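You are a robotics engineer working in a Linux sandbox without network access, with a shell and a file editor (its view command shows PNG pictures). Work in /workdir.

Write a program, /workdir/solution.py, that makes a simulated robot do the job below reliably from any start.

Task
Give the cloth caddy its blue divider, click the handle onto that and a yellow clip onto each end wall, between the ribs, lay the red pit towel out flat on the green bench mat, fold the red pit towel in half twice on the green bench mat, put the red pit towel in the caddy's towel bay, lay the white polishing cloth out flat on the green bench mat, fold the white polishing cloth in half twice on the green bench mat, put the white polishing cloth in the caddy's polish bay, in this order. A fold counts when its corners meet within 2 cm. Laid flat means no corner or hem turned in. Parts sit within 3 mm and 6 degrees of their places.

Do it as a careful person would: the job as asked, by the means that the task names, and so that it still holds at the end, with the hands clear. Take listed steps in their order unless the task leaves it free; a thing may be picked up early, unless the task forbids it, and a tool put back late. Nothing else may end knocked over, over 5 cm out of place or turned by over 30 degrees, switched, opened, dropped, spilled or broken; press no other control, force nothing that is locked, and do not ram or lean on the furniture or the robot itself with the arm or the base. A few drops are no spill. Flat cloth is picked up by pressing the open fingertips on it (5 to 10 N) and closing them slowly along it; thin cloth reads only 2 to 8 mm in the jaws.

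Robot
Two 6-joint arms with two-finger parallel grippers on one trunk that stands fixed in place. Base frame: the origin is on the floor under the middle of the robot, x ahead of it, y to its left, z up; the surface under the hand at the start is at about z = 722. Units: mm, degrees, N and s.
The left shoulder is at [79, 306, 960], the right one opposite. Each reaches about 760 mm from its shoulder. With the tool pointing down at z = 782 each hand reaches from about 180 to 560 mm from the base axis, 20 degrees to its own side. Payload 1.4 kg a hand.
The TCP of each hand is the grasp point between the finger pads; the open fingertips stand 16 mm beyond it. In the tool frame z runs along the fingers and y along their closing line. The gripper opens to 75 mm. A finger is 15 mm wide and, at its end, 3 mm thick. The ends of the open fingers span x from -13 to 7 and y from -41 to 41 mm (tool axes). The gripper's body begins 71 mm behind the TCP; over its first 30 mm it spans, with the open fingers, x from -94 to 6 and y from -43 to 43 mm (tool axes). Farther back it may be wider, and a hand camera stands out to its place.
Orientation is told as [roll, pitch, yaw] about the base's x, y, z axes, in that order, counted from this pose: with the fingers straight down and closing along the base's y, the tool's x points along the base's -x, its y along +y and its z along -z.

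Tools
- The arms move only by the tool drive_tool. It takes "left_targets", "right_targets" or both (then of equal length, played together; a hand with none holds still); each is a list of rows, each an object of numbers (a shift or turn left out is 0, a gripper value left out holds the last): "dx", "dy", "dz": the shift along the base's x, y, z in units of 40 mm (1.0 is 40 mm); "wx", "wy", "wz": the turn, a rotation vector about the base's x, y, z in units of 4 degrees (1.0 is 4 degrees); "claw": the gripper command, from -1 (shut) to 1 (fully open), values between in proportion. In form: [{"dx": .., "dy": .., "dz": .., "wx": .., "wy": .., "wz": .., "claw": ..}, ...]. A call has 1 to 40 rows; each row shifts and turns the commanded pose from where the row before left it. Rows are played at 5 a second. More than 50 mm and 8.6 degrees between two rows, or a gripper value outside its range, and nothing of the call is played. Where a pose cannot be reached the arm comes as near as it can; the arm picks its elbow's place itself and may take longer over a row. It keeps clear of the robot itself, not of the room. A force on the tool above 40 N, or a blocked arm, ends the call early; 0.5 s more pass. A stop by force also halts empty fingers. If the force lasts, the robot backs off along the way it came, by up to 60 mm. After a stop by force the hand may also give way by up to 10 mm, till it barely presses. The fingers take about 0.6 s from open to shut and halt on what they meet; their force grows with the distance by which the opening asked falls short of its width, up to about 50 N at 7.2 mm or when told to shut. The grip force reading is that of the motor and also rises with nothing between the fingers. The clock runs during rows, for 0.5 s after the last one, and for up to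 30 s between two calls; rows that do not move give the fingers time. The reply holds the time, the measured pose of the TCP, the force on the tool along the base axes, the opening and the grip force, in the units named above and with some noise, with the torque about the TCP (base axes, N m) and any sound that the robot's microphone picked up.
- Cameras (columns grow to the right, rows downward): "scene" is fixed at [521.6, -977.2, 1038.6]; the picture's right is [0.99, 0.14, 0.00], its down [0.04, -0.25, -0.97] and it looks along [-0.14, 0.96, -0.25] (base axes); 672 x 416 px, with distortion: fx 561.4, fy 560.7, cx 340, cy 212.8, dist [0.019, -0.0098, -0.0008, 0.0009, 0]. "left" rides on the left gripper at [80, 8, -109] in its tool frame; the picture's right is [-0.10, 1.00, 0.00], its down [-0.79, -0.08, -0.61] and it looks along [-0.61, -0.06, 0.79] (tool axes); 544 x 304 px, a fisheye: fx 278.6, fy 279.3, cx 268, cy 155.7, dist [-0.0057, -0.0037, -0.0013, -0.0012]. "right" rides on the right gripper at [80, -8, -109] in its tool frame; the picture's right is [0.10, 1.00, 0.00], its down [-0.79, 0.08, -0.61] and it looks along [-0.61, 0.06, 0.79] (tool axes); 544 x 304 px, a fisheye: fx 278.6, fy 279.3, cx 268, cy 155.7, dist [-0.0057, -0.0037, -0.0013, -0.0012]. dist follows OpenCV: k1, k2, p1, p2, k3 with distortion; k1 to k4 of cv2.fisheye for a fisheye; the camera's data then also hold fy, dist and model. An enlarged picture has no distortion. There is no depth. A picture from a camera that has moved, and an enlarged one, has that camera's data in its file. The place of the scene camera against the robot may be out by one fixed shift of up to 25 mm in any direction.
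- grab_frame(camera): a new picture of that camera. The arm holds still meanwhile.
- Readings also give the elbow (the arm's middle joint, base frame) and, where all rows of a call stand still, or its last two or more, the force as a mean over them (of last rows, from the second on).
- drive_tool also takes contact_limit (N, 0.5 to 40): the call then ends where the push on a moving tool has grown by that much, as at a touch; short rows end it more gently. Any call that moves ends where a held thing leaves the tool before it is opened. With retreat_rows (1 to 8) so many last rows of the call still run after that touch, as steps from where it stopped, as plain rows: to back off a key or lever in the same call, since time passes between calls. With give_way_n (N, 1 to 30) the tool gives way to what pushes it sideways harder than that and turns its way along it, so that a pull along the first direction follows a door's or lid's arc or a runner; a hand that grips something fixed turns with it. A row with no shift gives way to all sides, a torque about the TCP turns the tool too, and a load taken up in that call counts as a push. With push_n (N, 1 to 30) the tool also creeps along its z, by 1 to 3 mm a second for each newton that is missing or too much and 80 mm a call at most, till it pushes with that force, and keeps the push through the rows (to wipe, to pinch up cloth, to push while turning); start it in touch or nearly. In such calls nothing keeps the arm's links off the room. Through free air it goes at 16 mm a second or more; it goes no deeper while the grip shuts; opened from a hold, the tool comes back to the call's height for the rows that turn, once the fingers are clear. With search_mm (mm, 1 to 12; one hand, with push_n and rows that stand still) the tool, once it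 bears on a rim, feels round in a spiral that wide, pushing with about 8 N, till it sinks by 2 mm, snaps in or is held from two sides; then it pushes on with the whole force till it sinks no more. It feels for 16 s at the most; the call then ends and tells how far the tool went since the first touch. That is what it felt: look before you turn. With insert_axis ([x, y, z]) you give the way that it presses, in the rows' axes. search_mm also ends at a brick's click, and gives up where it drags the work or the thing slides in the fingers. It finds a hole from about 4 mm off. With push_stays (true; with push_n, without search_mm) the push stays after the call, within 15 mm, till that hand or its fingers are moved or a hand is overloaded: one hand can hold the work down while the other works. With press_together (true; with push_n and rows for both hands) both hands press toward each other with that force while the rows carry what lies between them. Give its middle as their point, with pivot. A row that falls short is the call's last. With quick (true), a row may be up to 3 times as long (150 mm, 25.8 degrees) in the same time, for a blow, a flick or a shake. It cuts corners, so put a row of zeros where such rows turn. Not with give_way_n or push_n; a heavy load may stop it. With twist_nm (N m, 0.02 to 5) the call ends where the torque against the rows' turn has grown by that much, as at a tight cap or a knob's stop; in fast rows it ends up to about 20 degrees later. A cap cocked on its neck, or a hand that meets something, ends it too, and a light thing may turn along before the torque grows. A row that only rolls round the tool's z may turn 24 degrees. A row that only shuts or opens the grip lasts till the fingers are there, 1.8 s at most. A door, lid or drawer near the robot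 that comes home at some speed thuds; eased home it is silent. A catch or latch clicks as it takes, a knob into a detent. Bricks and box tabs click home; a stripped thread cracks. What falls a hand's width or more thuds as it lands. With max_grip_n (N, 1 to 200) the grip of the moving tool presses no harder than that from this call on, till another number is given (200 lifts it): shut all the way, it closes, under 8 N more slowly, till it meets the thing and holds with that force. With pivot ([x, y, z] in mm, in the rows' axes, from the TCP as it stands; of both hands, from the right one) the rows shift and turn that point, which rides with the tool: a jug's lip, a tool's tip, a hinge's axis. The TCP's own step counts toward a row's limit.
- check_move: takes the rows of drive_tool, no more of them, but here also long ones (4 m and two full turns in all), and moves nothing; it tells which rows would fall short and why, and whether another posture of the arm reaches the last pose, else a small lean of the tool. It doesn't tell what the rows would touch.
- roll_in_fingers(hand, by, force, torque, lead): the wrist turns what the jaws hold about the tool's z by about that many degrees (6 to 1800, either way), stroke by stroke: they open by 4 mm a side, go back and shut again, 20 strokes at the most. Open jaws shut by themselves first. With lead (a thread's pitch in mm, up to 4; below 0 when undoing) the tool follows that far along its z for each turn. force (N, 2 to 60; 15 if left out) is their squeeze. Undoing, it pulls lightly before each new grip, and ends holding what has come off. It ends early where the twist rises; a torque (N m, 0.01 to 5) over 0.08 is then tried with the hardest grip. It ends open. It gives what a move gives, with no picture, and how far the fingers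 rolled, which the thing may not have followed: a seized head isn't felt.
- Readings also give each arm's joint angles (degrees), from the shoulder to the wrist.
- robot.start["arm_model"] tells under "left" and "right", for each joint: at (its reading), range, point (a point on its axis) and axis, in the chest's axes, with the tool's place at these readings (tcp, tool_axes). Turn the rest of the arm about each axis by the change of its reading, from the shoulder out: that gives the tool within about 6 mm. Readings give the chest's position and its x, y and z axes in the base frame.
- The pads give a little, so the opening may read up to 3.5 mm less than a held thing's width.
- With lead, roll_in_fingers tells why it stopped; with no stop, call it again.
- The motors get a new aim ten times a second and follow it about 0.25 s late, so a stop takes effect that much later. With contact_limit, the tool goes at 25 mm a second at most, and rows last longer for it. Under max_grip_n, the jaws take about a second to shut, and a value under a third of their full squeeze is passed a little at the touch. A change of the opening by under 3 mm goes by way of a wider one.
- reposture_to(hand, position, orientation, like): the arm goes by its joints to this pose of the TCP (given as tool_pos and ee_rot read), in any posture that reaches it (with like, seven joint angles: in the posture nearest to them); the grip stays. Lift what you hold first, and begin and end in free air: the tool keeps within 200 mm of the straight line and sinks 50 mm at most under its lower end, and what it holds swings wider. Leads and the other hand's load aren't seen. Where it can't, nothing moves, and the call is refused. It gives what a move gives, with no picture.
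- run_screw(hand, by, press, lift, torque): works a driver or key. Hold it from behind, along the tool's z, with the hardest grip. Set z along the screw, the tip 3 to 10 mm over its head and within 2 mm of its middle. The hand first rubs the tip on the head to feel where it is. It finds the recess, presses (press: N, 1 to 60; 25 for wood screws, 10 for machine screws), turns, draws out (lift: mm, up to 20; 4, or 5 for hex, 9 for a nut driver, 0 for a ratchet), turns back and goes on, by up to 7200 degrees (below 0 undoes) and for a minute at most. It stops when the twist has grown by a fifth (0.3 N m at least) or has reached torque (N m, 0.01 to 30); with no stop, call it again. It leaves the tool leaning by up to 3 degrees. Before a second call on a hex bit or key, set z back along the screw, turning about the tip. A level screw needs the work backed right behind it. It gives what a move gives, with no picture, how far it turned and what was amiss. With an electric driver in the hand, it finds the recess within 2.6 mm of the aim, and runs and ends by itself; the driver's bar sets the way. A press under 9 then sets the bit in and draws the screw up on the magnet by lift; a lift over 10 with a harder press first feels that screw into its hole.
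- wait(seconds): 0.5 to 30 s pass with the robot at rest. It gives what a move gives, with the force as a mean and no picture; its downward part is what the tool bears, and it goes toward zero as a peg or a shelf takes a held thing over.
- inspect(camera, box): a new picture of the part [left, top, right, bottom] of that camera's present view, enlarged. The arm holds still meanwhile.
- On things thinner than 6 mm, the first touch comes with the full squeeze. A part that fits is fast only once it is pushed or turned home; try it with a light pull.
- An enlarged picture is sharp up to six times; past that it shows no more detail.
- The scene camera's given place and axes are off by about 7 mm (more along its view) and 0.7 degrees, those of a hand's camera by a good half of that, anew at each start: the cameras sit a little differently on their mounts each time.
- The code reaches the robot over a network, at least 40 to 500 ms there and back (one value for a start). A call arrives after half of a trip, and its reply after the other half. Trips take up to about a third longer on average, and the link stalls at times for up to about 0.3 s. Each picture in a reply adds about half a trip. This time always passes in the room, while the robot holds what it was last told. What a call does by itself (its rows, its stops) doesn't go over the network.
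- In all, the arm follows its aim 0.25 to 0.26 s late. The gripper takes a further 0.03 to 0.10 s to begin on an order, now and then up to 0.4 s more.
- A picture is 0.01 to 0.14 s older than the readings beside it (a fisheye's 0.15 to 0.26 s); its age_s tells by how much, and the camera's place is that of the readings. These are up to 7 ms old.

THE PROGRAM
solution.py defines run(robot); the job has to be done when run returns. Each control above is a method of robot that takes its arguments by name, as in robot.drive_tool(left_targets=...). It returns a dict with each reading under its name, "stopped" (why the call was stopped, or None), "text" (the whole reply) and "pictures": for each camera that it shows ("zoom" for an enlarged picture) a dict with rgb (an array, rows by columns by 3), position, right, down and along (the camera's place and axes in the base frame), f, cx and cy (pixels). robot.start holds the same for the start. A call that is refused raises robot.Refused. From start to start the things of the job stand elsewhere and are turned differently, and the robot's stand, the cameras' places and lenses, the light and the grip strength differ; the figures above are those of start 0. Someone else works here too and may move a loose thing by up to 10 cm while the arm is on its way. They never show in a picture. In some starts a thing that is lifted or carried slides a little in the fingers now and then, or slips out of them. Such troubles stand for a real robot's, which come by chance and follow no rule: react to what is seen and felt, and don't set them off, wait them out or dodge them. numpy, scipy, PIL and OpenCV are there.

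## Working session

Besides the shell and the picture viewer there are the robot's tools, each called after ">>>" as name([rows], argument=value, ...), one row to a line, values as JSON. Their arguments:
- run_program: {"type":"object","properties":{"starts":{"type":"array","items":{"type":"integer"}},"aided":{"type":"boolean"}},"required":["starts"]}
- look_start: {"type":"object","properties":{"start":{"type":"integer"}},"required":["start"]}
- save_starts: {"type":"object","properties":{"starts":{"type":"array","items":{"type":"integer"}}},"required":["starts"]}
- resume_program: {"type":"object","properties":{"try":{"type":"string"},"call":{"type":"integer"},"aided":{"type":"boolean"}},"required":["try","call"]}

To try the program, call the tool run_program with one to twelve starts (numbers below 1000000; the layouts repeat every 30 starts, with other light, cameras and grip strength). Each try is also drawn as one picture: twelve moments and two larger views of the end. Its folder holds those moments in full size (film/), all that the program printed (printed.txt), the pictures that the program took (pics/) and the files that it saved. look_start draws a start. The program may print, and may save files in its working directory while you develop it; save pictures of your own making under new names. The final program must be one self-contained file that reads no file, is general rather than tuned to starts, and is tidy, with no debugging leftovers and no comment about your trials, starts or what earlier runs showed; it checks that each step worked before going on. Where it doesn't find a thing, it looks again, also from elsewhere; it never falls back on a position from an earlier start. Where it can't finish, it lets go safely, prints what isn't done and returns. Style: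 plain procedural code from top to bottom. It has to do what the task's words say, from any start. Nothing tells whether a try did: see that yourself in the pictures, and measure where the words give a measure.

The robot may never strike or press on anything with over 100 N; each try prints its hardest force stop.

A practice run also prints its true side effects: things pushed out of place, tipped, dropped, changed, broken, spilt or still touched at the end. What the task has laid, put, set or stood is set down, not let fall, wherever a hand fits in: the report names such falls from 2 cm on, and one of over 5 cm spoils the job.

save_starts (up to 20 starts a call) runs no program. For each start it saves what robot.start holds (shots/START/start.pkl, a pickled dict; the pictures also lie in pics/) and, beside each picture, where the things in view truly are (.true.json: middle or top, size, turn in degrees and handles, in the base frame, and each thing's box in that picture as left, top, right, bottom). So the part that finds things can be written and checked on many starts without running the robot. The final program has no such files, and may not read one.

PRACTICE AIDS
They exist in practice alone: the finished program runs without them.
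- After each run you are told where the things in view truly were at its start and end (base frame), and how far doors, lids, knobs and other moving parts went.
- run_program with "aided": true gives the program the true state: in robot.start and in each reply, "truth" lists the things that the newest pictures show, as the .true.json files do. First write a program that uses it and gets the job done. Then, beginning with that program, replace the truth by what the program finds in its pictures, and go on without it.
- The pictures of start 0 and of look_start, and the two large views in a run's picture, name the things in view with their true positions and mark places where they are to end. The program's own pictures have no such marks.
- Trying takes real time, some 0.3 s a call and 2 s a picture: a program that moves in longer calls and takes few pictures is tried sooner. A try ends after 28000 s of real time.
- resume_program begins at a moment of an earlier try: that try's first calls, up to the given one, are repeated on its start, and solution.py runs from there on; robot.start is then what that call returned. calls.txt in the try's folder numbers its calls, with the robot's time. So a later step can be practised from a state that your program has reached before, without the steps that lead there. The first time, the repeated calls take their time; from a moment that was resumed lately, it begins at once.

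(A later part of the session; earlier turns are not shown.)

>>> run_program(starts=[90,91,92,93,96,97,98,100,101,107,115,119], aided=true)

```text
start 90: the program ran to its end; ended at 803 s after 393 calls; force stops 0; side effects: none; picture: runs/018_start90/film.png
truly, at the start (base frame, mm): blue divider middle [625.0, -100.0, 757.0], turned -90.0 degrees; carrying handle middle [335.0, 93.0, 736.0], turned -90.0 degrees; yellow label clip middle [412.0, 131.0, 735.0], turned -90.0 degrees; yellow label clip middle [426.0, 54.0, 735.0], turned 91.0 degrees; red pit towel middle [673.0, -449.0, 739.0], its own corners [[630.0, -424.0, 725.0], [612.0, -538.0, 728.0], [759.0, -400.0, 725.0], [642.0, -322.0, 726.0]], 40% lying open; green bench mat top [435.0, -175.0, 724.0], turned -90.0 degrees; caddy's towel bay top [549.0, 93.0, 726.0], turned -90.0 degrees; white polishing cloth middle [355.0, -444.0, 739.0], its own corners [[276.0, -385.0, 742.0], [272.0, -447.0, 736.0], [431.0, -481.0, 723.0], [404.0, -357.0, 723.0]], 25% lying open; caddy's polish bay top [371.0, 93.0, 726.0], turned -90.0 degrees; green club t-shirt middle [418.0, 356.0, 748.0], its own corners (two of the hem, then the upper outer ends) [[524.0, 305.0, 724.0], [429.0, 400.0, 724.0], [426.0, 369.0, 728.0], [461.0, 267.0, 723.0]], the middle of its top edge [352.0, 372.0, 726.0], 22% lying open; folded blue t-shirt middle [688.0, 364.0, 753.0], turned -89.0 degrees; folded blue t-shirt middle [685.0, 367.0, 732.0], turned -91.0 degrees; cloth caddy middle [460.0, 93.0, 744.0], turned -90.0 degrees
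truly, at the end (base frame, mm): blue divider middle [625.0, -100.0, 757.0], turned -90.0 degrees; carrying handle middle [335.0, 93.0, 736.0], turned -90.0 degrees; yellow label clip middle [412.0, 131.0, 735.0], turned -90.0 degrees; yellow label clip middle [426.0, 54.0, 735.0], turned 91.0 degrees; red pit towel middle [402.0, -167.0, 730.0], its own corners [[517.0, -89.0, 742.0], [530.0, -97.0, 727.0], [389.0, -308.0, 728.0], [382.0, -305.0, 733.0]], 52% lying open; green bench mat top [435.0, -175.0, 724.0], turned -90.0 degrees; caddy's towel bay top [549.0, 93.0, 726.0], turned -90.0 degrees; white polishing cloth middle [355.0, -444.0, 739.0], its own corners [[276.0, -385.0, 742.0], [272.0, -447.0, 736.0], [431.0, -481.0, 723.0], [404.0, -357.0, 723.0]], 25% lying open; caddy's polish bay top [371.0, 93.0, 726.0], turned -90.0 degrees; green club t-shirt middle [418.0, 356.0, 748.0], its own corners (two of the hem, then the upper outer ends) [[524.0, 305.0, 724.0], [429.0, 400.0, 724.0], [426.0, 369.0, 728.0], [461.0, 267.0, 723.0]], the middle of its top edge [352.0, 372.0, 726.0], 22% lying open; cloth caddy middle [460.0, 93.0, 744.0], turned -90.0 degrees

start 91: the program ran to its end; ended at 577 s after 228 calls; force stops 0; side effects: none; picture: runs/018_start91/film.png
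truly, at the start (base frame, mm): blue divider middle [575.0, -150.0, 757.0], turned -90.0 degrees; carrying handle middle [285.0, 43.0, 736.0], turned -90.0 degrees; yellow label clip middle [347.0, 64.0, 735.0], turned 147.0 degrees; yellow label clip middle [362.0, 5.0, 735.0], turned -90.0 degrees; red pit towel middle [607.0, -461.0, 740.0], its own corners [[580.0, -412.0, 726.0], [517.0, -519.0, 725.0], [729.0, -518.0, 727.0], [652.0, -340.0, 726.0]], 44% lying open; green bench mat top [385.0, -225.0, 724.0], turned -90.0 degrees; caddy's towel bay top [499.0, 43.0, 726.0], turned -90.0 degrees; white polishing cloth middle [372.0, -488.0, 737.0], its own corners [[312.0, -423.0, 723.0], [294.0, -476.0, 736.0], [440.0, -542.0, 723.0], [450.0, -437.0, 723.0]], 26% lying open; caddy's polish bay top [321.0, 43.0, 726.0], turned -90.0 degrees; cloth caddy middle [410.0, 43.0, 744.0], turned -90.0 degrees; green club t-shirt middle [368.0, 306.0, 748.0], its own corners (two of the hem, then the upper outer ends) [[474.0, 255.0, 724.0], [379.0, 350.0, 724.0], [376.0, 319.0, 728.0], [411.0, 217.0, 723.0]], the middle of its top edge [302.0, 322.0, 726.0], 22% lying open
truly, at the end (base frame, mm): blue divider middle [575.0, -150.0, 757.0], turned -90.0 degrees; carrying handle middle [295.0, 52.0, 736.0], turned -91.0 degrees; yellow label clip middle [347.0, 70.0, 735.0], turned 146.0 degrees; yellow label clip middle [362.0, 11.0, 735.0], turned -94.0 degrees; red pit towel middle [607.0, -461.0, 740.0], its own corners [[580.0, -412.0, 726.0], [517.0, -519.0, 725.0], [729.0, -518.0, 727.0], [652.0, -340.0, 726.0]], 44% lying open; green bench mat top [385.0, -225.0, 724.0], turned -90.0 degrees; caddy's towel bay top [499.0, 45.0, 726.0], turned -91.0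 degrees; white polishing cloth middle [426.0, -203.0, 730.0], its own corners [[517.0, -343.0, 726.0], [308.0, -295.0, 746.0], [344.0, -60.0, 738.0], [522.0, -101.0, 725.0]], 79% lying open; caddy's polish bay top [321.0, 49.0, 726.0], turned -91.0 degrees; green club t-shirt middle [368.0, 306.0, 748.0], its own corners (two of the hem, then the upper outer ends) [[474.0, 255.0, 724.0], [379.0, 350.0, 724.0], [376.0, 319.0, 728.0], [411.0, 217.0, 723.0]], the middle of its top edge [302.0, 322.0, 726.0], 22% lying open; cloth caddy middle [410.0, 47.0, 744.0], turned -91.0 degrees; folded blue t-shirt middle [638.0, 314.0, 753.0], turned -89.0 degrees; folded blue t-shirt middle [635.0, 317.0, 732.0], turned -91.0 degrees

start 92: the program ran to its end; ended at 519 s after 235 calls; force stops 1, the hardest at 50 N; side effects: none; picture: runs/018_start92/film.png
truly, at the start (base frame, mm): blue divider middle [625.0, -100.0, 757.0], turned -90.0 degrees; carrying handle middle [360.0, 104.0, 736.0], turned -96.0 degrees; yellow label clip middle [412.0, 131.0, 735.0], turned -90.0 degrees; yellow label clip middle [412.0, 55.0, 735.0], turned -90.0 degrees; red pit towel middle [631.0, -401.0, 735.0], its own corners [[546.0, -362.0, 725.0], [526.0, -452.0, 729.0], [730.0, -437.0, 725.0], [709.0, -269.0, 727.0]], 54% lying open; green bench mat top [435.0, -175.0, 724.0], turned -90.0 degrees; caddy's towel bay top [549.0, 93.0, 726.0], turned -90.0 degrees; white polishing cloth middle [337.0, -420.0, 741.0], its own corners [[248.0, -371.0, 738.0], [260.0, -432.0, 737.0], [400.0, -450.0, 723.0], [383.0, -341.0, 723.0]], 24% lying open; caddy's polish bay top [371.0, 93.0, 726.0], turned -90.0 degrees; green club t-shirt middle [418.0, 356.0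, 748.0], its own corners (two of the hem, then the upper outer ends) [[524.0, 305.0, 724.0], [429.0, 400.0, 724.0], [426.0, 369.0, 728.0], [461.0, 267.0, 723.0]], the middle of its top edge [352.0, 372.0, 726.0], 22% lying open; folded blue t-shirt middle [688.0, 364.0, 753.0], turned -89.0 degrees; folded blue t-shirt middle [685.0, 367.0, 732.0], turned -91.0 degrees; cloth caddy middle [460.0, 93.0, 744.0], turned -90.0 degrees
truly, at the end (base frame, mm): blue divider middle [625.0, -100.0, 757.0], turned -90.0 degrees; carrying handle middle [360.0, 104.0, 736.0], turned -96.0 degrees; yellow label clip middle [412.0, 131.0, 735.0], turned -90.0 degrees; yellow label clip middle [404.0, 53.0, 731.0], turned -86.0 degrees; red pit towel middle [359.0, -192.0, 749.0], its own corners [[346.0, -177.0, 729.0], [321.0, -187.0, 727.0], [309.0, -83.0, 727.0], [348.0, -209.0, 726.0]], 25% lying open; green bench mat top [435.0, -175.0, 724.0], turned -90.0 degrees; caddy's towel bay top [549.0, 93.0, 726.0], turned -90.0 degrees; white polishing cloth middle [337.0, -420.0, 741.0], its own corners [[248.0, -371.0, 738.0], [260.0, -432.0, 737.0], [400.0, -450.0, 723.0], [383.0, -341.0, 723.0]], 24% lying open; caddy's polish bay top [371.0, 93.0, 726.0], turned -90.0 degrees; green club t-shirt middle [418.0, 356.0, 748.0], its own corners (two of the hem, then the upper outer ends) [[524.0, 305.0, 724.0], [429.0, 400.0, 724.0], [426.0, 369.0, 728.0], [461.0, 267.0, 723.0]], the middle of its top edge [352.0, 372.0, 726.0], 22% lying open; cloth caddy middle [460.0, 93.0, 744.0], turned -90.0 degrees

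start 93: the program ran to its end; ended at 532 s after 169 calls; force stops 0; side effects: none; picture: runs/018_start93/film.png
truly, at the start (base frame, mm): blue divider middle [575.0, -150.0, 757.0], turned -90.0 degrees; carrying handle middle [285.0, 43.0, 736.0], turned -90.0 degrees; yellow label clip middle [362.0, 81.0, 735.0], turned -90.0 degrees; yellow label clip middle [377.0, -8.0, 735.0], turned -49.0 degrees; red pit towel middle [543.0, -477.0, 737.0], its own corners [[452.0, -440.0, 725.0], [441.0, -527.0, 730.0], [644.0, -511.0, 725.0], [623.0, -349.0, 727.0]], 52% lying open; green bench mat top [385.0, -225.0, 724.0], turned -90.0 degrees; caddy's towel bay top [499.0, 43.0, 726.0], turned -90.0 degrees; white polishing cloth middle [320.0, -480.0, 740.0], its own corners [[242.0, -424.0, 723.0], [245.0, -488.0, 739.0], [408.0, -521.0, 723.0], [392.0, -417.0, 741.0]], 27% lying open; caddy's polish bay top [321.0, 43.0, 726.0], turned -90.0 degrees; green club t-shirt middle [368.0, 306.0, 748.0], its own corners (two of the hem, then the upper outer ends) [[474.0, 255.0, 724.0], [379.0, 350.0, 724.0], [376.0, 319.0, 728.0], [411.0, 217.0, 723.0]], the middle of its top edge [302.0, 322.0, 726.0], 22% lying open; folded blue t-shirt middle [638.0, 314.0, 753.0], turned -89.0 degrees; folded blue t-shirt middle [635.0, 317.0, 732.0], turned -91.0 degrees; cloth caddy middle [410.0, 43.0, 744.0], turned -90.0 degrees
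truly, at the end (base frame, mm): blue divider middle [575.0, -150.0, 757.0], turned -90.0 degrees; carrying handle middle [286.0, 43.0, 736.0], turned -90.0 degrees; yellow label clip middle [363.0, 81.0, 735.0], turned -90.0 degrees; yellow label clip middle [378.0, -8.0, 735.0], turned -49.0 degrees; red pit towel middle [543.0, -477.0, 737.0], its own corners [[452.0, -440.0, 725.0], [441.0, -527.0, 730.0], [644.0, -511.0, 725.0], [623.0, -349.0, 726.0]], 52% lying open; green bench mat top [385.0, -225.0, 724.0], turned -90.0 degrees; caddy's towel bay top [500.0, 43.0, 726.0], turned -90.0 degrees; white polishing cloth middle [445.0, -230.0, 732.0], its own corners [[309.0, -315.0, 729.0], [399.0, -130.0, 745.0], [495.0, -123.0, 750.0], [487.0, -323.0, 725.0]], 57% lying open; caddy's polish bay top [322.0, 43.0, 726.0], turned -90.0 degrees; green club t-shirt middle [368.0, 306.0, 748.0], its own corners (two of the hem, then the upper outer ends) [[474.0, 255.0, 724.0], [379.0, 350.0, 724.0], [376.0, 319.0, 728.0], [411.0, 217.0, 723.0]], the middle of its top edge [302.0, 322.0, 726.0], 22% lying open; cloth caddy middle [411.0, 43.0, 744.0], turned -90.0 degrees; folded blue t-shirt middle [638.0, 314.0, 753.0], turned -89.0 degrees; folded blue t-shirt middle [635.0, 317.0, 732.0], turned -91.0 degrees

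start 96: the program ran to its end; ended at 580 s after 254 calls; force stops 1, the hardest at 40 N; side effects: none; picture: runs/018_start96/film.png
truly, at the start (base frame, mm): blue divider middle [625.0, -150.0, 757.0], turned -90.0 degrees; carrying handle middle [352.0, 33.0, 736.0], turned -176.0 degrees; yellow label clip middle [412.0, 81.0, 735.0], turned -90.0 degrees; yellow label clip middle [412.0, 5.0, 735.0], turned -90.0 degrees; red pit towel middle [654.0, -497.0, 740.0], its own corners [[597.0, -468.0, 726.0], [591.0, -585.0, 728.0], [740.0, -446.0, 725.0], [619.0, -374.0, 726.0]], 38% lying open; green bench mat top [435.0, -225.0, 724.0], turned -90.0 degrees; caddy's towel bay top [549.0, 43.0, 726.0], turned -90.0 degrees; white polishing cloth middle [398.0, -493.0, 739.0], its own corners [[294.0, -452.0, 733.0], [331.0, -494.0, 743.0], [452.0, -508.0, 724.0], [461.0, -414.0, 736.0]], 24% lying open; caddy's polish bay top [371.0, 43.0, 726.0], turned -90.0 degrees; green club t-shirt middle [418.0, 306.0, 748.0], its own corners (two of the hem, then the upper outer ends) [[524.0, 255.0, 724.0], [429.0, 350.0, 724.0], [426.0, 319.0, 728.0], [461.0, 217.0, 723.0]], the middle of its top edge [352.0, 322.0, 726.0], 22% lying open; folded blue t-shirt middle [688.0, 314.0, 753.0], turned -89.0 degrees; folded blue t-shirt middle [685.0, 317.0, 732.0], turned -91.0 degrees; cloth caddy middle [460.0, 43.0, 744.0], turned -90.0 degrees
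truly, at the end (base frame, mm): blue divider middle [625.0, -150.0, 757.0], turned -90.0 degrees; carrying handle middle [352.0, 33.0, 736.0], turned -176.0 degrees; yellow label clip middle [412.0, 81.0, 735.0], turned -90.0 degrees; yellow label clip middle [412.0, 5.0, 735.0], turned -90.0 degrees; red pit towel middle [446.0, -221.0, 728.0], its own corners [[569.0, -96.0, 733.0], [340.0, -93.0, 728.0], [324.0, -349.0, 727.0], [579.0, -347.0, 727.0]], 95% lying open; green bench mat top [435.0, -225.0, 724.0], turned -90.0 degrees; caddy's towel bay top [549.0, 43.0, 726.0], turned -90.0 degrees; white polishing cloth middle [399.0, -492.0, 739.0], its own corners [[294.0, -451.0, 733.0], [331.0, -494.0, 743.0], [452.0, -508.0, 723.0], [450.0, -409.0, 736.0]], 24% lying open; caddy's polish bay top [371.0, 43.0, 726.0], turned -90.0 degrees; green club t-shirt middle [418.0, 306.0, 748.0], its own corners (two of the hem, then the upper outer ends) [[524.0, 255.0, 724.0], [429.0, 350.0, 724.0], [426.0, 319.0, 728.0], [461.0, 217.0, 723.0]], the middle of its top edge [352.0, 322.0, 726.0], 22% lying open; cloth caddy middle [460.0, 43.0, 744.0], turned -90.0 degrees

start 97: the program ran to its end; ended at 684 s after 332 calls; force stops 0; side effects: none; picture: runs/018_start97/film.png
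truly, at the start (base frame, mm): blue divider middle [575.0, -100.0, 757.0], turned -90.0 degrees; carrying handle middle [288.0, 76.0, 736.0], turned -16.0 degrees; yellow label clip middle [363.0, 91.0, 735.0], turned -122.0 degrees; yellow label clip middle [368.0, 32.0, 735.0], turned -1.0 degrees; red pit towel middle [594.0, -452.0, 738.0], its own corners [[523.0, -432.0, 725.0], [518.0, -535.0, 731.0], [710.0, -531.0, 726.0], [622.0, -299.0, 726.0]], 51% lying open; green bench mat top [385.0, -175.0, 724.0], turned -90.0 degrees; caddy's towel bay top [499.0, 93.0, 726.0], turned -90.0 degrees; white polishing cloth middle [303.0, -438.0, 738.0], its own corners [[223.0, -394.0, 727.0], [225.0, -476.0, 737.0], [374.0, -443.0, 723.0], [337.0, -343.0, 723.0]], 27% lying open; caddy's polish bay top [321.0, 93.0, 726.0], turned -90.0 degrees; green club t-shirt middle [367.0, 357.0, 748.0], its own corners (two of the hem, then the upper outer ends) [[474.0, 305.0, 724.0], [379.0, 400.0, 724.0], [376.0, 369.0, 728.0], [411.0, 268.0, 723.0]], the middle of its top edge [301.0, 372.0, 726.0], 22% lying open; folded blue t-shirt middle [638.0, 364.0, 753.0], turned -89.0 degrees; folded blue t-shirt middle [635.0, 368.0, 732.0], turned -91.0 degrees; cloth caddy middle [410.0, 93.0, 744.0], turned -90.0 degrees
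truly, at the end (base frame, mm): blue divider middle [575.0, -100.0, 757.0], turned -90.0 degrees; carrying handle middle [288.0, 76.0, 736.0], turned -16.0 degrees; yellow label clip middle [363.0, 91.0, 735.0], turned -122.0 degrees; yellow label clip middle [368.0, 32.0, 735.0], turned -1.0 degrees; red pit towel middle [594.0, -452.0, 738.0], its own corners [[523.0, -432.0, 725.0], [518.0, -535.0, 731.0], [710.0, -531.0, 726.0], [622.0, -299.0, 726.0]], 51% lying open; green bench mat top [385.0, -175.0, 724.0], turned -90.0 degrees; caddy's towel bay top [499.0, 93.0, 726.0], turned -90.0 degrees; white polishing cloth middle [407.0, -162.0, 728.0], its own corners [[295.0, -291.0, 728.0], [490.0, -298.0, 725.0], [538.0, -46.0, 725.0], [290.0, -44.0, 735.0]], 89% lying open; caddy's polish bay top [321.0, 93.0, 726.0], turned -90.0 degrees; green club t-shirt middle [367.0, 357.0, 748.0], its own corners (two of the hem, then the upper outer ends) [[474.0, 305.0, 724.0], [379.0, 400.0, 724.0], [376.0, 369.0, 728.0], [411.0, 268.0, 723.0]], the middle of its top edge [301.0, 372.0, 726.0], 22% lying open; cloth caddy middle [410.0, 93.0, 744.0], turned -90.0 degrees; folded blue t-shirt middle [638.0, 364.0, 753.0], turned -89.0 degrees; folded blue t-shirt middle [635.0, 368.0, 732.0], turned -91.0 degrees

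start 98: the program ran to its end; ended at 627 s after 284 calls; force stops 0; side effects: none; picture: runs/018_start98/film.png
truly, at the start (base frame, mm): blue divider middle [625.0, -100.0, 757.0], turned -90.0 degrees; carrying handle middle [326.0, 102.0, 736.0], turned -132.0 degrees; yellow label clip middle [445.0, 120.0, 735.0], turned 1.0 degrees; yellow label clip middle [429.0, 57.0, 735.0], turned -141.0 degrees; red pit towel middle [643.0, -384.0, 739.0], its own corners [[559.0, -367.0, 725.0], [568.0, -465.0, 727.0], [742.0, -366.0, 725.0], [659.0, -233.0, 727.0]], 49% lying open; green bench mat top [435.0, -175.0, 724.0], turned -90.0 degrees; caddy's towel bay top [549.0, 93.0, 726.0], turned -90.0 degrees; white polishing cloth middle [357.0, -440.0, 739.0], its own corners [[278.0, -388.0, 725.0], [279.0, -447.0, 742.0], [429.0, -476.0, 723.0], [417.0, -370.0, 723.0]], 26% lying open; caddy's polish bay top [371.0, 93.0, 726.0], turned -90.0 degrees; green club t-shirt middle [418.0, 356.0, 748.0], its own corners (two of the hem, then the upper outer ends) [[524.0, 305.0, 724.0], [429.0, 400.0, 724.0], [426.0, 369.0, 728.0], [461.0, 267.0, 723.0]], the middle of its top edge [352.0, 372.0, 726.0], 22% lying open; folded blue t-shirt middle [688.0, 364.0, 753.0], turned -89.0 degrees; folded blue t-shirt middle [685.0, 367.0, 732.0], turned -91.0 degrees; cloth caddy middle [460.0, 93.0, 744.0], turned -90.0 degrees
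truly, at the end (base frame, mm): blue divider middle [625.0, -100.0, 757.0], turned -90.0 degrees; carrying handle middle [326.0, 102.0, 736.0], turned -132.0 degrees; yellow label clip middle [445.0, 120.0, 735.0], turned 1.0 degrees; yellow label clip middle [429.0, 57.0, 735.0], turned -141.0 degrees; red pit towel middle [335.0, -169.0, 738.0], its own corners [[384.0, -68.0, 739.0], [378.0, -63.0, 727.0], [344.0, -307.0, 739.0], [320.0, -309.0, 752.0]], 31% lying open; green bench mat top [435.0, -175.0, 724.0], turned -90.0 degrees; caddy's towel bay top [549.0, 93.0, 726.0], turned -90.0 degrees; white polishing cloth middle [357.0, -440.0, 739.0], its own corners [[278.0, -388.0, 725.0], [279.0, -447.0, 742.0], [429.0, -476.0, 723.0], [417.0, -370.0, 723.0]], 26% lying open; caddy's polish bay top [371.0, 93.0, 726.0], turned -90.0 degrees; green club t-shirt middle [418.0, 356.0, 748.0], its own corners (two of the hem, then the upper outer ends) [[524.0, 305.0, 724.0], [429.0, 400.0, 724.0], [426.0, 369.0, 728.0], [461.0, 267.0, 723.0]], the middle of its top edge [352.0, 372.0, 726.0], 22% lying open; cloth caddy middle [460.0, 93.0, 744.0], turned -90.0 degrees

start 100: the program ran to its end; ended at 420 s after 147 calls; force stops 1, the hardest at 40 N; side effects: pit towel is still touched; picture: runs/018_start100/film.png
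truly, at the start (base frame, mm): blue divider middle [625.0, -150.0, 757.0], turned -90.0 degrees; carrying handle middle [335.0, 43.0, 736.0], turned -90.0 degrees; yellow label clip middle [400.0, 38.0, 735.0], turned 175.0 degrees; yellow label clip middle [397.0, -13.0, 735.0], turned 123.0 degrees; red pit towel middle [610.0, -511.0, 739.0], its own corners [[532.0, -491.0, 725.0], [528.0, -587.0, 731.0], [708.0, -521.0, 725.0], [645.0, -365.0, 726.0]], 46% lying open; green bench mat top [435.0, -225.0, 724.0], turned -90.0 degrees; caddy's towel bay top [549.0, 43.0, 726.0], turned -90.0 degrees; white polishing cloth middle [364.0, -480.0, 740.0], its own corners [[276.0, -434.0, 737.0], [281.0, -496.0, 737.0], [442.0, -506.0, 723.0], [418.0, -391.0, 723.0]], 27% lying open; caddy's polish bay top [371.0, 43.0, 726.0], turned -90.0 degrees; green club t-shirt middle [418.0, 306.0, 748.0], its own corners (two of the hem, then the upper outer ends) [[524.0, 255.0, 724.0], [429.0, 350.0, 724.0], [426.0, 319.0, 728.0], [461.0, 217.0, 723.0]], the middle of its top edge [352.0, 322.0, 726.0], 22% lying open; folded blue t-shirt middle [688.0, 314.0, 753.0], turned -89.0 degrees; folded blue t-shirt middle [685.0, 317.0, 732.0], turned -91.0 degrees; cloth caddy middle [460.0, 43.0, 744.0], turned -90.0 degrees
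truly, at the end (base frame, mm): blue divider middle [625.0, -150.0, 757.0], turned -90.0 degrees; carrying handle middle [335.0, 44.0, 736.0], turned -90.0 degrees; yellow label clip middle [400.0, 39.0, 735.0], turned 175.0 degrees; yellow label clip middle [397.0, -12.0, 735.0], turned 123.0 degrees; red pit towel middle [392.0, -185.0, 842.0], its own corners [[431.0, -196.0, 731.0], [398.0, -246.0, 790.0], [392.0, -194.0, 981.0], [365.0, -133.0, 784.0]], 16% lying open; green bench mat top [435.0, -225.0, 724.0], turned -90.0 degrees; caddy's towel bay top [549.0, 43.0, 726.0], turned -90.0 degrees; white polishing cloth middle [364.0, -480.0, 740.0], its own corners [[276.0, -434.0, 737.0], [281.0, -496.0, 737.0], [442.0, -506.0, 723.0], [418.0, -391.0, 723.0]], 27% lying open; caddy's polish bay top [371.0, 44.0, 726.0], turned -90.0 degrees; green club t-shirt middle [418.0, 306.0, 748.0], its own corners (two of the hem, then the upper outer ends) [[524.0, 255.0, 724.0], [429.0, 350.0, 724.0], [426.0, 319.0, 728.0], [461.0, 217.0, 723.0]], the middle of its top edge [352.0, 322.0, 726.0], 22% lying open; cloth caddy middle [460.0, 43.0, 744.0], turned -90.0 degrees

start 101: the program ran to its end; ended at 772 s after 335 calls; force stops 0; side effects: none; picture: runs/018_start101/film.png
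truly, at the start (base frame, mm): blue divider middle [625.0, -150.0, 757.0], turned -90.0 degrees; carrying handle middle [365.0, 57.0, 736.0], turned -88.0 degrees; yellow label clip middle [412.0, 81.0, 735.0], turned -90.0 degrees; yellow label clip middle [412.0, 5.0, 735.0], turned -90.0 degrees; red pit towel middle [630.0, -479.0, 735.0], its own corners [[547.0, -435.0, 725.0], [519.0, -520.0, 731.0], [719.0, -505.0, 725.0], [717.0, -349.0, 725.0]], 54% lying open; green bench mat top [435.0, -225.0, 724.0], turned -90.0 degrees; caddy's towel bay top [549.0, 43.0, 726.0], turned -90.0 degrees; white polishing cloth middle [400.0, -476.0, 739.0], its own corners [[331.0, -419.0, 735.0], [319.0, -478.0, 739.0], [472.0, -505.0, 723.0], [443.0, -386.0, 725.0]], 25% lying open; caddy's polish bay top [371.0, 43.0, 726.0], turned -90.0 degrees; green club t-shirt middle [417.0, 307.0, 748.0], its own corners (two of the hem, then the upper outer ends) [[524.0, 255.0, 724.0], [429.0, 350.0, 724.0], [426.0, 319.0, 728.0], [461.0, 218.0, 723.0]], the middle of its top edge [351.0, 322.0, 726.0], 22% lying open; cloth caddy middle [460.0, 43.0, 744.0], turned -90.0 degrees; folded blue t-shirt middle [688.0, 314.0, 753.0], turned -89.0 degrees; folded blue t-shirt middle [685.0, 318.0, 732.0], turned -91.0 degrees
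truly, at the end (base frame, mm): blue divider middle [625.0, -150.0, 757.0], turned -90.0 degrees; carrying handle middle [364.0, 59.0, 736.0], turned -88.0 degrees; yellow label clip middle [412.0, 83.0, 735.0], turned -90.0 degrees; yellow label clip middle [411.0, 7.0, 735.0], turned -91.0 degrees; red pit towel middle [630.0, -479.0, 735.0], its own corners [[547.0, -435.0, 725.0], [519.0, -520.0, 731.0], [719.0, -505.0, 725.0], [717.0, -349.0, 725.0]], 54% lying open; green bench mat top [435.0, -225.0, 724.0], turned -90.0 degrees; caddy's towel bay top [548.0, 44.0, 726.0], turned -90.0 degrees; white polishing cloth middle [394.0, -183.0, 732.0], its own corners [[473.0, -214.0, 725.0], [478.0, -220.0, 728.0], [478.0, -207.0, 725.0], [459.0, -206.0, 725.0]], 26% lying open; caddy's polish bay top [370.0, 45.0, 726.0], turned -90.0 degrees; green club t-shirt middle [417.0, 307.0, 748.0], its own corners (two of the hem, then the upper outer ends) [[524.0, 255.0, 724.0], [429.0, 350.0, 724.0], [426.0, 319.0, 728.0], [461.0, 218.0, 723.0]], the middle of its top edge [351.0, 322.0, 726.0], 22% lying open; cloth caddy middle [459.0, 45.0, 744.0], turned -90.0 degrees

start 107: the program ran to its end; ended at 738 s after 297 calls; force stops 0; side effects: none; picture: runs/018_start107/film.png
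truly, at the start (base frame, mm): blue divider middle [675.0, -100.0, 757.0], turned -90.0 degrees; carrying handle middle [385.0, 93.0, 736.0], turned -90.0 degrees; yellow label clip middle [444.0, 110.0, 735.0], turned 76.0 degrees; yellow label clip middle [444.0, 49.0, 735.0], turned -61.0 degrees; red pit towel middle [667.0, -418.0, 738.0], its own corners [[597.0, -383.0, 725.0], [585.0, -501.0, 727.0], [770.0, -434.0, 725.0], [707.0, -272.0, 727.0]], 47% lying open; green bench mat top [485.0, -175.0, 724.0], turned -90.0 degrees; caddy's towel bay top [599.0, 93.0, 726.0], turned -90.0 degrees; white polishing cloth middle [445.0, -463.0, 740.0], its own corners [[356.0, -418.0, 741.0], [363.0, -482.0, 737.0], [518.0, -490.0, 723.0], [494.0, -371.0, 723.0]], 26% lying open; caddy's polish bay top [421.0, 93.0, 726.0], turned -90.0 degrees; green club t-shirt middle [468.0, 356.0, 748.0], its own corners (two of the hem, then the upper outer ends) [[574.0, 305.0, 724.0], [479.0, 400.0, 724.0], [476.0, 369.0, 728.0], [511.0, 267.0, 723.0]], the middle of its top edge [402.0, 372.0, 726.0], 22% lying open; folded blue t-shirt middle [738.0, 364.0, 753.0], turned -89.0 degrees; folded blue t-shirt middle [735.0, 367.0, 732.0], turned -91.0 degrees; cloth caddy middle [510.0, 93.0, 744.0], turned -90.0 degrees
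truly, at the end (base frame, mm): blue divider middle [675.0, -100.0, 757.0], turned -90.0 degrees; carrying handle middle [385.0, 93.0, 736.0], turned -90.0 degrees; yellow label clip middle [444.0, 110.0, 735.0], turned 76.0 degrees; yellow label clip middle [444.0, 49.0, 735.0], turned -61.0 degrees; red pit towel middle [667.0, -418.0, 738.0], its own corners [[597.0, -383.0, 725.0], [585.0, -501.0, 727.0], [770.0, -434.0, 725.0], [707.0, -272.0, 727.0]], 47% lying open; green bench mat top [485.0, -175.0, 724.0], turned -90.0 degrees; caddy's towel bay top [599.0, 93.0, 726.0], turned -90.0 degrees; white polishing cloth middle [450.0, -167.0, 729.0], its own corners [[554.0, -75.0, 727.0], [447.0, -302.0, 737.0], [454.0, -284.0, 730.0], [543.0, -102.0, 730.0]], 46% lying open; caddy's polish bay top [421.0, 93.0, 726.0], turned -90.0 degrees; cloth caddy middle [510.0, 93.0, 744.0], turned -90.0 degrees

start 115: the program ran to its end; ended at 658 s after 239 calls; force stops 0; side effects: none; picture: runs/018_start115/film.png
truly, at the start (base frame, mm): blue divider middle [625.0, -200.0, 757.0], turned -90.0 degrees; carrying handle middle [346.0, -19.0, 736.0], turned -2.0 degrees; yellow label clip middle [412.0, 31.0, 735.0], turned -90.0 degrees; yellow label clip middle [412.0, -45.0, 735.0], turned -90.0 degrees; red pit towel middle [622.0, -510.0, 738.0], its own corners [[530.0, -505.0, 725.0], [543.0, -595.0, 731.0], [728.0, -509.0, 726.0], [676.0, -386.0, 726.0]], 47% lying open; green bench mat top [435.0, -275.0, 724.0], turned -90.0 degrees; caddy's towel bay top [549.0, -7.0, 726.0], turned -90.0 degrees; white polishing cloth middle [358.0, -521.0, 739.0], its own corners [[279.0, -474.0, 723.0], [274.0, -537.0, 733.0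], [444.0, -552.0, 723.0], [451.0, -475.0, 735.0]], 25% lying open; caddy's polish bay top [371.0, -7.0, 726.0], turned -90.0 degrees; green club t-shirt middle [418.0, 256.0, 748.0], its own corners (two of the hem, then the upper outer ends) [[524.0, 205.0, 724.0], [429.0, 300.0, 724.0], [426.0, 269.0, 728.0], [461.0, 167.0, 723.0]], the middle of its top edge [352.0, 272.0, 726.0], 22% lying open; folded blue t-shirt middle [688.0, 264.0, 753.0], turned -89.0 degrees; folded blue t-shirt middle [685.0, 267.0, 732.0], turned -91.0 degrees; cloth caddy middle [460.0, -7.0, 744.0], turned -90.0 degrees
truly, at the end (base frame, mm): blue divider middle [625.0, -200.0, 757.0], turned -90.0 degrees; carrying handle middle [346.0, -19.0, 736.0], turned -2.0 degrees; yellow label clip middle [412.0, 31.0, 735.0], turned -90.0 degrees; yellow label clip middle [422.0, -28.0, 731.0], turned -79.0 degrees; red pit towel middle [478.0, -282.0, 734.0], its own corners [[465.0, -195.0, 748.0], [393.0, -206.0, 727.0], [491.0, -230.0, 727.0], [610.0, -374.0, 725.0]], 50% lying open; green bench mat top [435.0, -275.0, 724.0], turned -90.0 degrees; caddy's towel bay top [549.0, -7.0, 726.0], turned -90.0 degrees; white polishing cloth middle [349.0, -12.0, 746.0], its own corners [[397.0, -64.0, 727.0], [389.0, -42.0, 741.0], [406.0, -57.0, 729.0], [399.0, -64.0, 727.0]], 23% lying open; caddy's polish bay top [371.0, -7.0, 726.0], turned -90.0 degrees; green club t-shirt middle [418.0, 256.0, 748.0], its own corners (two of the hem, then the upper outer ends) [[524.0, 205.0, 724.0], [429.0, 300.0, 724.0], [426.0, 269.0, 728.0], [461.0, 167.0, 723.0]], the middle of its top edge [352.0, 272.0, 726.0], 22% lying open; cloth caddy middle [460.0, -7.0, 744.0], turned -90.0 degrees

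start 119: the program ran to its end; ended at 786 s after 336 calls; force stops 0; side effects: none; picture: runs/018_start119/film.png
truly, at the start (base frame, mm): blue divider middle [675.0, -150.0, 757.0], turned -90.0 degrees; carrying handle middle [372.0, 44.0, 736.0], turned -93.0 degrees; yellow label clip middle [462.0, 81.0, 735.0], turned -90.0 degrees; yellow label clip middle [462.0, 5.0, 735.0], turned -90.0 degrees; red pit towel middle [635.0, -517.0, 739.0], its own corners [[559.0, -485.0, 725.0], [549.0, -585.0, 730.0], [740.0, -541.0, 725.0], [686.0, -377.0, 727.0]], 46% lying open; green bench mat top [485.0, -225.0, 724.0], turned -90.0 degrees; caddy's towel bay top [599.0, 43.0, 726.0], turned -90.0 degrees; white polishing cloth middle [416.0, -490.0, 740.0], its own corners [[330.0, -437.0, 746.0], [343.0, -491.0, 742.0], [487.0, -530.0, 723.0], [467.0, -404.0, 723.0]], 25% lying open; caddy's polish bay top [421.0, 43.0, 726.0], turned -90.0 degrees; green club t-shirt middle [468.0, 306.0, 748.0], its own corners (two of the hem, then the upper outer ends) [[574.0, 255.0, 724.0], [479.0, 350.0, 724.0], [476.0, 319.0, 728.0], [511.0, 217.0, 723.0]], the middle of its top edge [402.0, 322.0, 726.0], 22% lying open; folded blue t-shirt middle [738.0, 314.0, 753.0], turned -89.0 degrees; folded blue t-shirt middle [735.0, 317.0, 732.0], turned -91.0 degrees; cloth caddy middle [510.0, 43.0, 744.0], turned -90.0 degrees
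truly, at the end (base frame, mm): blue divider middle [675.0, -150.0, 757.0], turned -90.0 degrees; carrying handle middle [372.0, 44.0, 736.0], turned -94.0 degrees; yellow label clip middle [462.0, 81.0, 735.0], turned -90.0 degrees; yellow label clip middle [486.0, 8.0, 731.0], turned -91.0 degrees; red pit towel middle [635.0, -517.0, 739.0], its own corners [[559.0, -485.0, 725.0], [549.0, -585.0, 730.0], [740.0, -541.0, 725.0], [686.0, -377.0, 727.0]], 46% lying open; green bench mat top [485.0, -225.0, 724.0], turned -90.0 degrees; caddy's towel bay top [599.0, 43.0, 726.0], turned -90.0 degrees; white polishing cloth middle [402.0, 38.0, 744.0], its own corners [[441.0, -14.0, 733.0], [458.0, -9.0, 729.0], [465.0, -25.0, 729.0], [450.0, -8.0, 727.0]], 22% lying open; caddy's polish bay top [421.0, 43.0, 726.0], turned -90.0 degrees; cloth caddy middle [510.0, 43.0, 744.0], turned -90.0 degrees; green club t-shirt middle [468.0, 306.0, 748.0], its own corners (two of the hem, then the upper outer ends) [[574.0, 255.0, 724.0], [479.0, 350.0, 724.0], [476.0, 319.0, 728.0], [511.0, 217.0, 723.0]], the middle of its top edge [402.0, 322.0, 726.0], 22% lying open; folded blue t-shirt middle [738.0, 314.0, 753.0], turned -89.0 degrees
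```

```bash
cd /workdir && ls && wc src/* && cat src/e11.py
```

```text
E.pkl
build.sh
cal0.py
cl.sh
coll.pkl
cs.sh
ed.py
lib.py
ls
mk.sh
mock.py
mont.py
obs.pkl
obs2.pkl
obs3.pkl
p1.py
p15.py
p2.py
p3.py
p4.py
p5.py
p6.py
pics
pinches.pkl
runs
sc.py
sc2.py
shots
show.py
solution.py
src
src_008
src_009
src_011
src_012
src_015
src_018
start0
sysid.pkl
t1.py
t10.py
t11.py
t12.py
t13.py
t14.py
t15.py
t16.py
t17.py
t18.py
t19.py
t2.py
t20.py
t21.py
t22.py
t23.py
t24.py
t25.py
t26.py
t27.py
t28.py
t29.py
t3.py
t30.py
t31.py
t32.py
t33.py
t34.py
t35.py
t36.py
t37.py
t38.py
t39.py
t4.py
t40.py
t41.py
t42.py
t43.py
t44.py
t45.py
t46.py
t47.py
t48.py
t5.py
t50.py
t51.py
t52.py
t53.py
t54.py
t55.py
t56.py
t57.py
t58.py
t59.py
t6.py
t7.py
t8.py
t9.py
tips.pkl
v
   471   2666  20283 src/a_motion.py
   410   2542  19915 src/b_vision.py
   461   2914  23102 src/c_parts.py
   903   6505  49943 src/d_cloth.py
   113    434   7496 src/dbg.py
    52    169   3235 src/e10.py
    62    177   4018 src/e11.py
    92    198   4781 src/e2.py
    30     68   1936 src/e3.py
     6     14    402 src/e4.py
    27     61   1813 src/e5.py
    25     62   1560 src/e6.py
    55    133   3803 src/e7.py
    63    165   4175 src/e8.py
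    18     43   1547 src/e9.py
    98    367   5420 src/p0_base.py
    12     60    667 src/y_begin.py
  2898  16578 154096 total
LIMIT=2150
class Late(Exception): pass
def late(t):
    if time.time()-T0>t or S['reply']['time_s']>t*.5: raise Late()
def draw(n,shape):
    late(1700)
    V['span'],V['beyond']=[(44,0),(60,0),(43,13)][RNG.integers(3)]
    V['press'],V['share']=[(2,1),(2,-1)][RNG.integers(2)];V['pull']=RNG.random()<.65
    log('--- op',n,S['reply']['time_s'],*[V[k] for k in('span','beyond','press','share','pull')])
def stow_variant(real):
    V['stow']=RNG.choice(['mid','mid','loose','centre','crease']);V['at']=30 if V['stow']=='mid' else 50
    V['press'],V['share'],V['on']=[(0,.5,6),(1,-1,28)][RNG.integers(2) if V['stow']=='mid' else 0]
    log('===== stow',S['reply']['time_s'],'real' if real else 'trial',*[V[k] for k in('stow','at','press','share')])
def stack(cloth,m,w):
    shape=see_cloth(cloth,m,4);c=four_sides(shape,w)[0];look_closer(shape,(2*c[3]+c.mean(0))/3,85)
    o=own(cloth)[V['order']];q=(o-o[1])@np.c_[w,np.cross(w,UP)]
    log('STACK',cloth['colour'],'gap',float(gaps_now(cloth,2)),*q[[0,2,3]],'z',o[:,2]-724);return shape,o
def do(cloth,last):
    V.update(tries=10,draw=draw,hybrid=True);S['cloth']=cloth;shape=see_cloth(cloth,on_mat(70,-250))
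    for round_ in range(4):
        if round_:
            late(1650);V['span']=48;log('===== unfold',S['reply']['time_s']);shape=see_cloth(cloth,work_spot())
            if shape['open']<.7: drag_out(cloth,shape,on_mat(90,-160));shape=see_cloth(cloth,work_spot())
        try: shape=lay_flat(cloth,shape);log('FLAT')
        except RuntimeError as e:
            log(e);shape=see_cloth(cloth,work_spot())
            if shape['open']<.85: continue
        red=cloth['colour']=='red';e=RNG.choice([3.5,6.5])
        V.update(overlap=e,margin=e+RNG.choice([2.5,5]),tilt=RNG.choice([-5,-13]),wipe=RNG.choice([2,3.5]),span2=RNG.choice([58,72]),short=6,brush=32)
        late(1800);log('===== fold',cloth['colour'],S['reply']['time_s'],{k:V[k] for k in('overlap','margin','tilt','wipe','span2')})
        way=frame('mat')[1]@yaw(155)[:,0];mid=on_mat(np.clip(395-frame('mat')[0][0],-38,5),12);V['T']=list(np.argsort(own(cloth)[:,0])[2:])
        if not first_fold(cloth,shape,mid,way): continue
        got=square_up(cloth,mid,-way)
        if not got: continue
        late(1950);V['brush']=RNG.choice([8,30]);log('===== fold2',S['reply']['time_s'],V['brush'])
        w=yaw(16)[:,0];m2=mid+[0,10,0];V['loose']=3
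        if not second_fold(cloth,*got,m2,-w): continue
        shape,o=stack(cloth,m2,w)
        for i in range(3):
            if gaps_now(cloth,2)>60 and not MOCK or time.time()-T0>1950: break
            out=np.cross(w,UP);goal_=(o[0]+o[1])/2;d=(goal_-o)*FLAT;q=(o[2]-o[3])@np.c_[w,out]
            if length(d[2])>9 and q.max()>11: k=2;p=o[2]-w*(5 if q[0]>q[1] else 12)-out*(5 if q[0]<=q[1] else 12)
            elif length(d[3])>8: k=3;p=o[3]-13*(w+out)
            else: break
            log('nudge',k);draw_along([at_height(p,MAT_TOP+(k+1)*cloth['layer'])],d[k].clip(-45,45),V['wipe']);shape,o=stack(cloth,m2,w)
        note_scene()
        if gaps_now(cloth,2)>40 and not MOCK: continue
        if time.time()-T0<1850:
            stow_variant(False);m2=on_mat(-20,20);stow(cloth,shape,w,m2);shape=see_cloth(cloth,m2,4)
            w=yaw(45)@unit((own(cloth).mean(0)-shape['middle'])*FLAT) if not MOCK else w
        if last and time.time()-T0<1300 and not (MOCK and round_): continue
        late(2040);stow_variant(True);bay=place(frame('caddy'),[BAY[cloth['bay']],0,FLOOR]);stow(cloth,shape,w,bay)
        park('right');travel('left',sight_pose('left',bay,260),75);stagger();look('left');note_cloth(cloth,'stowed')
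        return True
def main(robot):
    begin(robot);survey()
    S['holder']=((on_mat(190,75,30),np.eye(3)),np.array([30.,180,64]))
    S['fitted']=[((np.array([0,0,746.]),yaw(90)),PLATE),((np.array([0,0,777.]),yaw(90)),TAB),((np.array([0,0,788.]),yaw(90)),SIZE['handle'])]
    jobs=[POLISHER,TOWEL][::1 if START%2 else -1]
    try:
        if do(jobs[0],False): late(1500);do(jobs[1],True)
    except Late: log('LATE')
```

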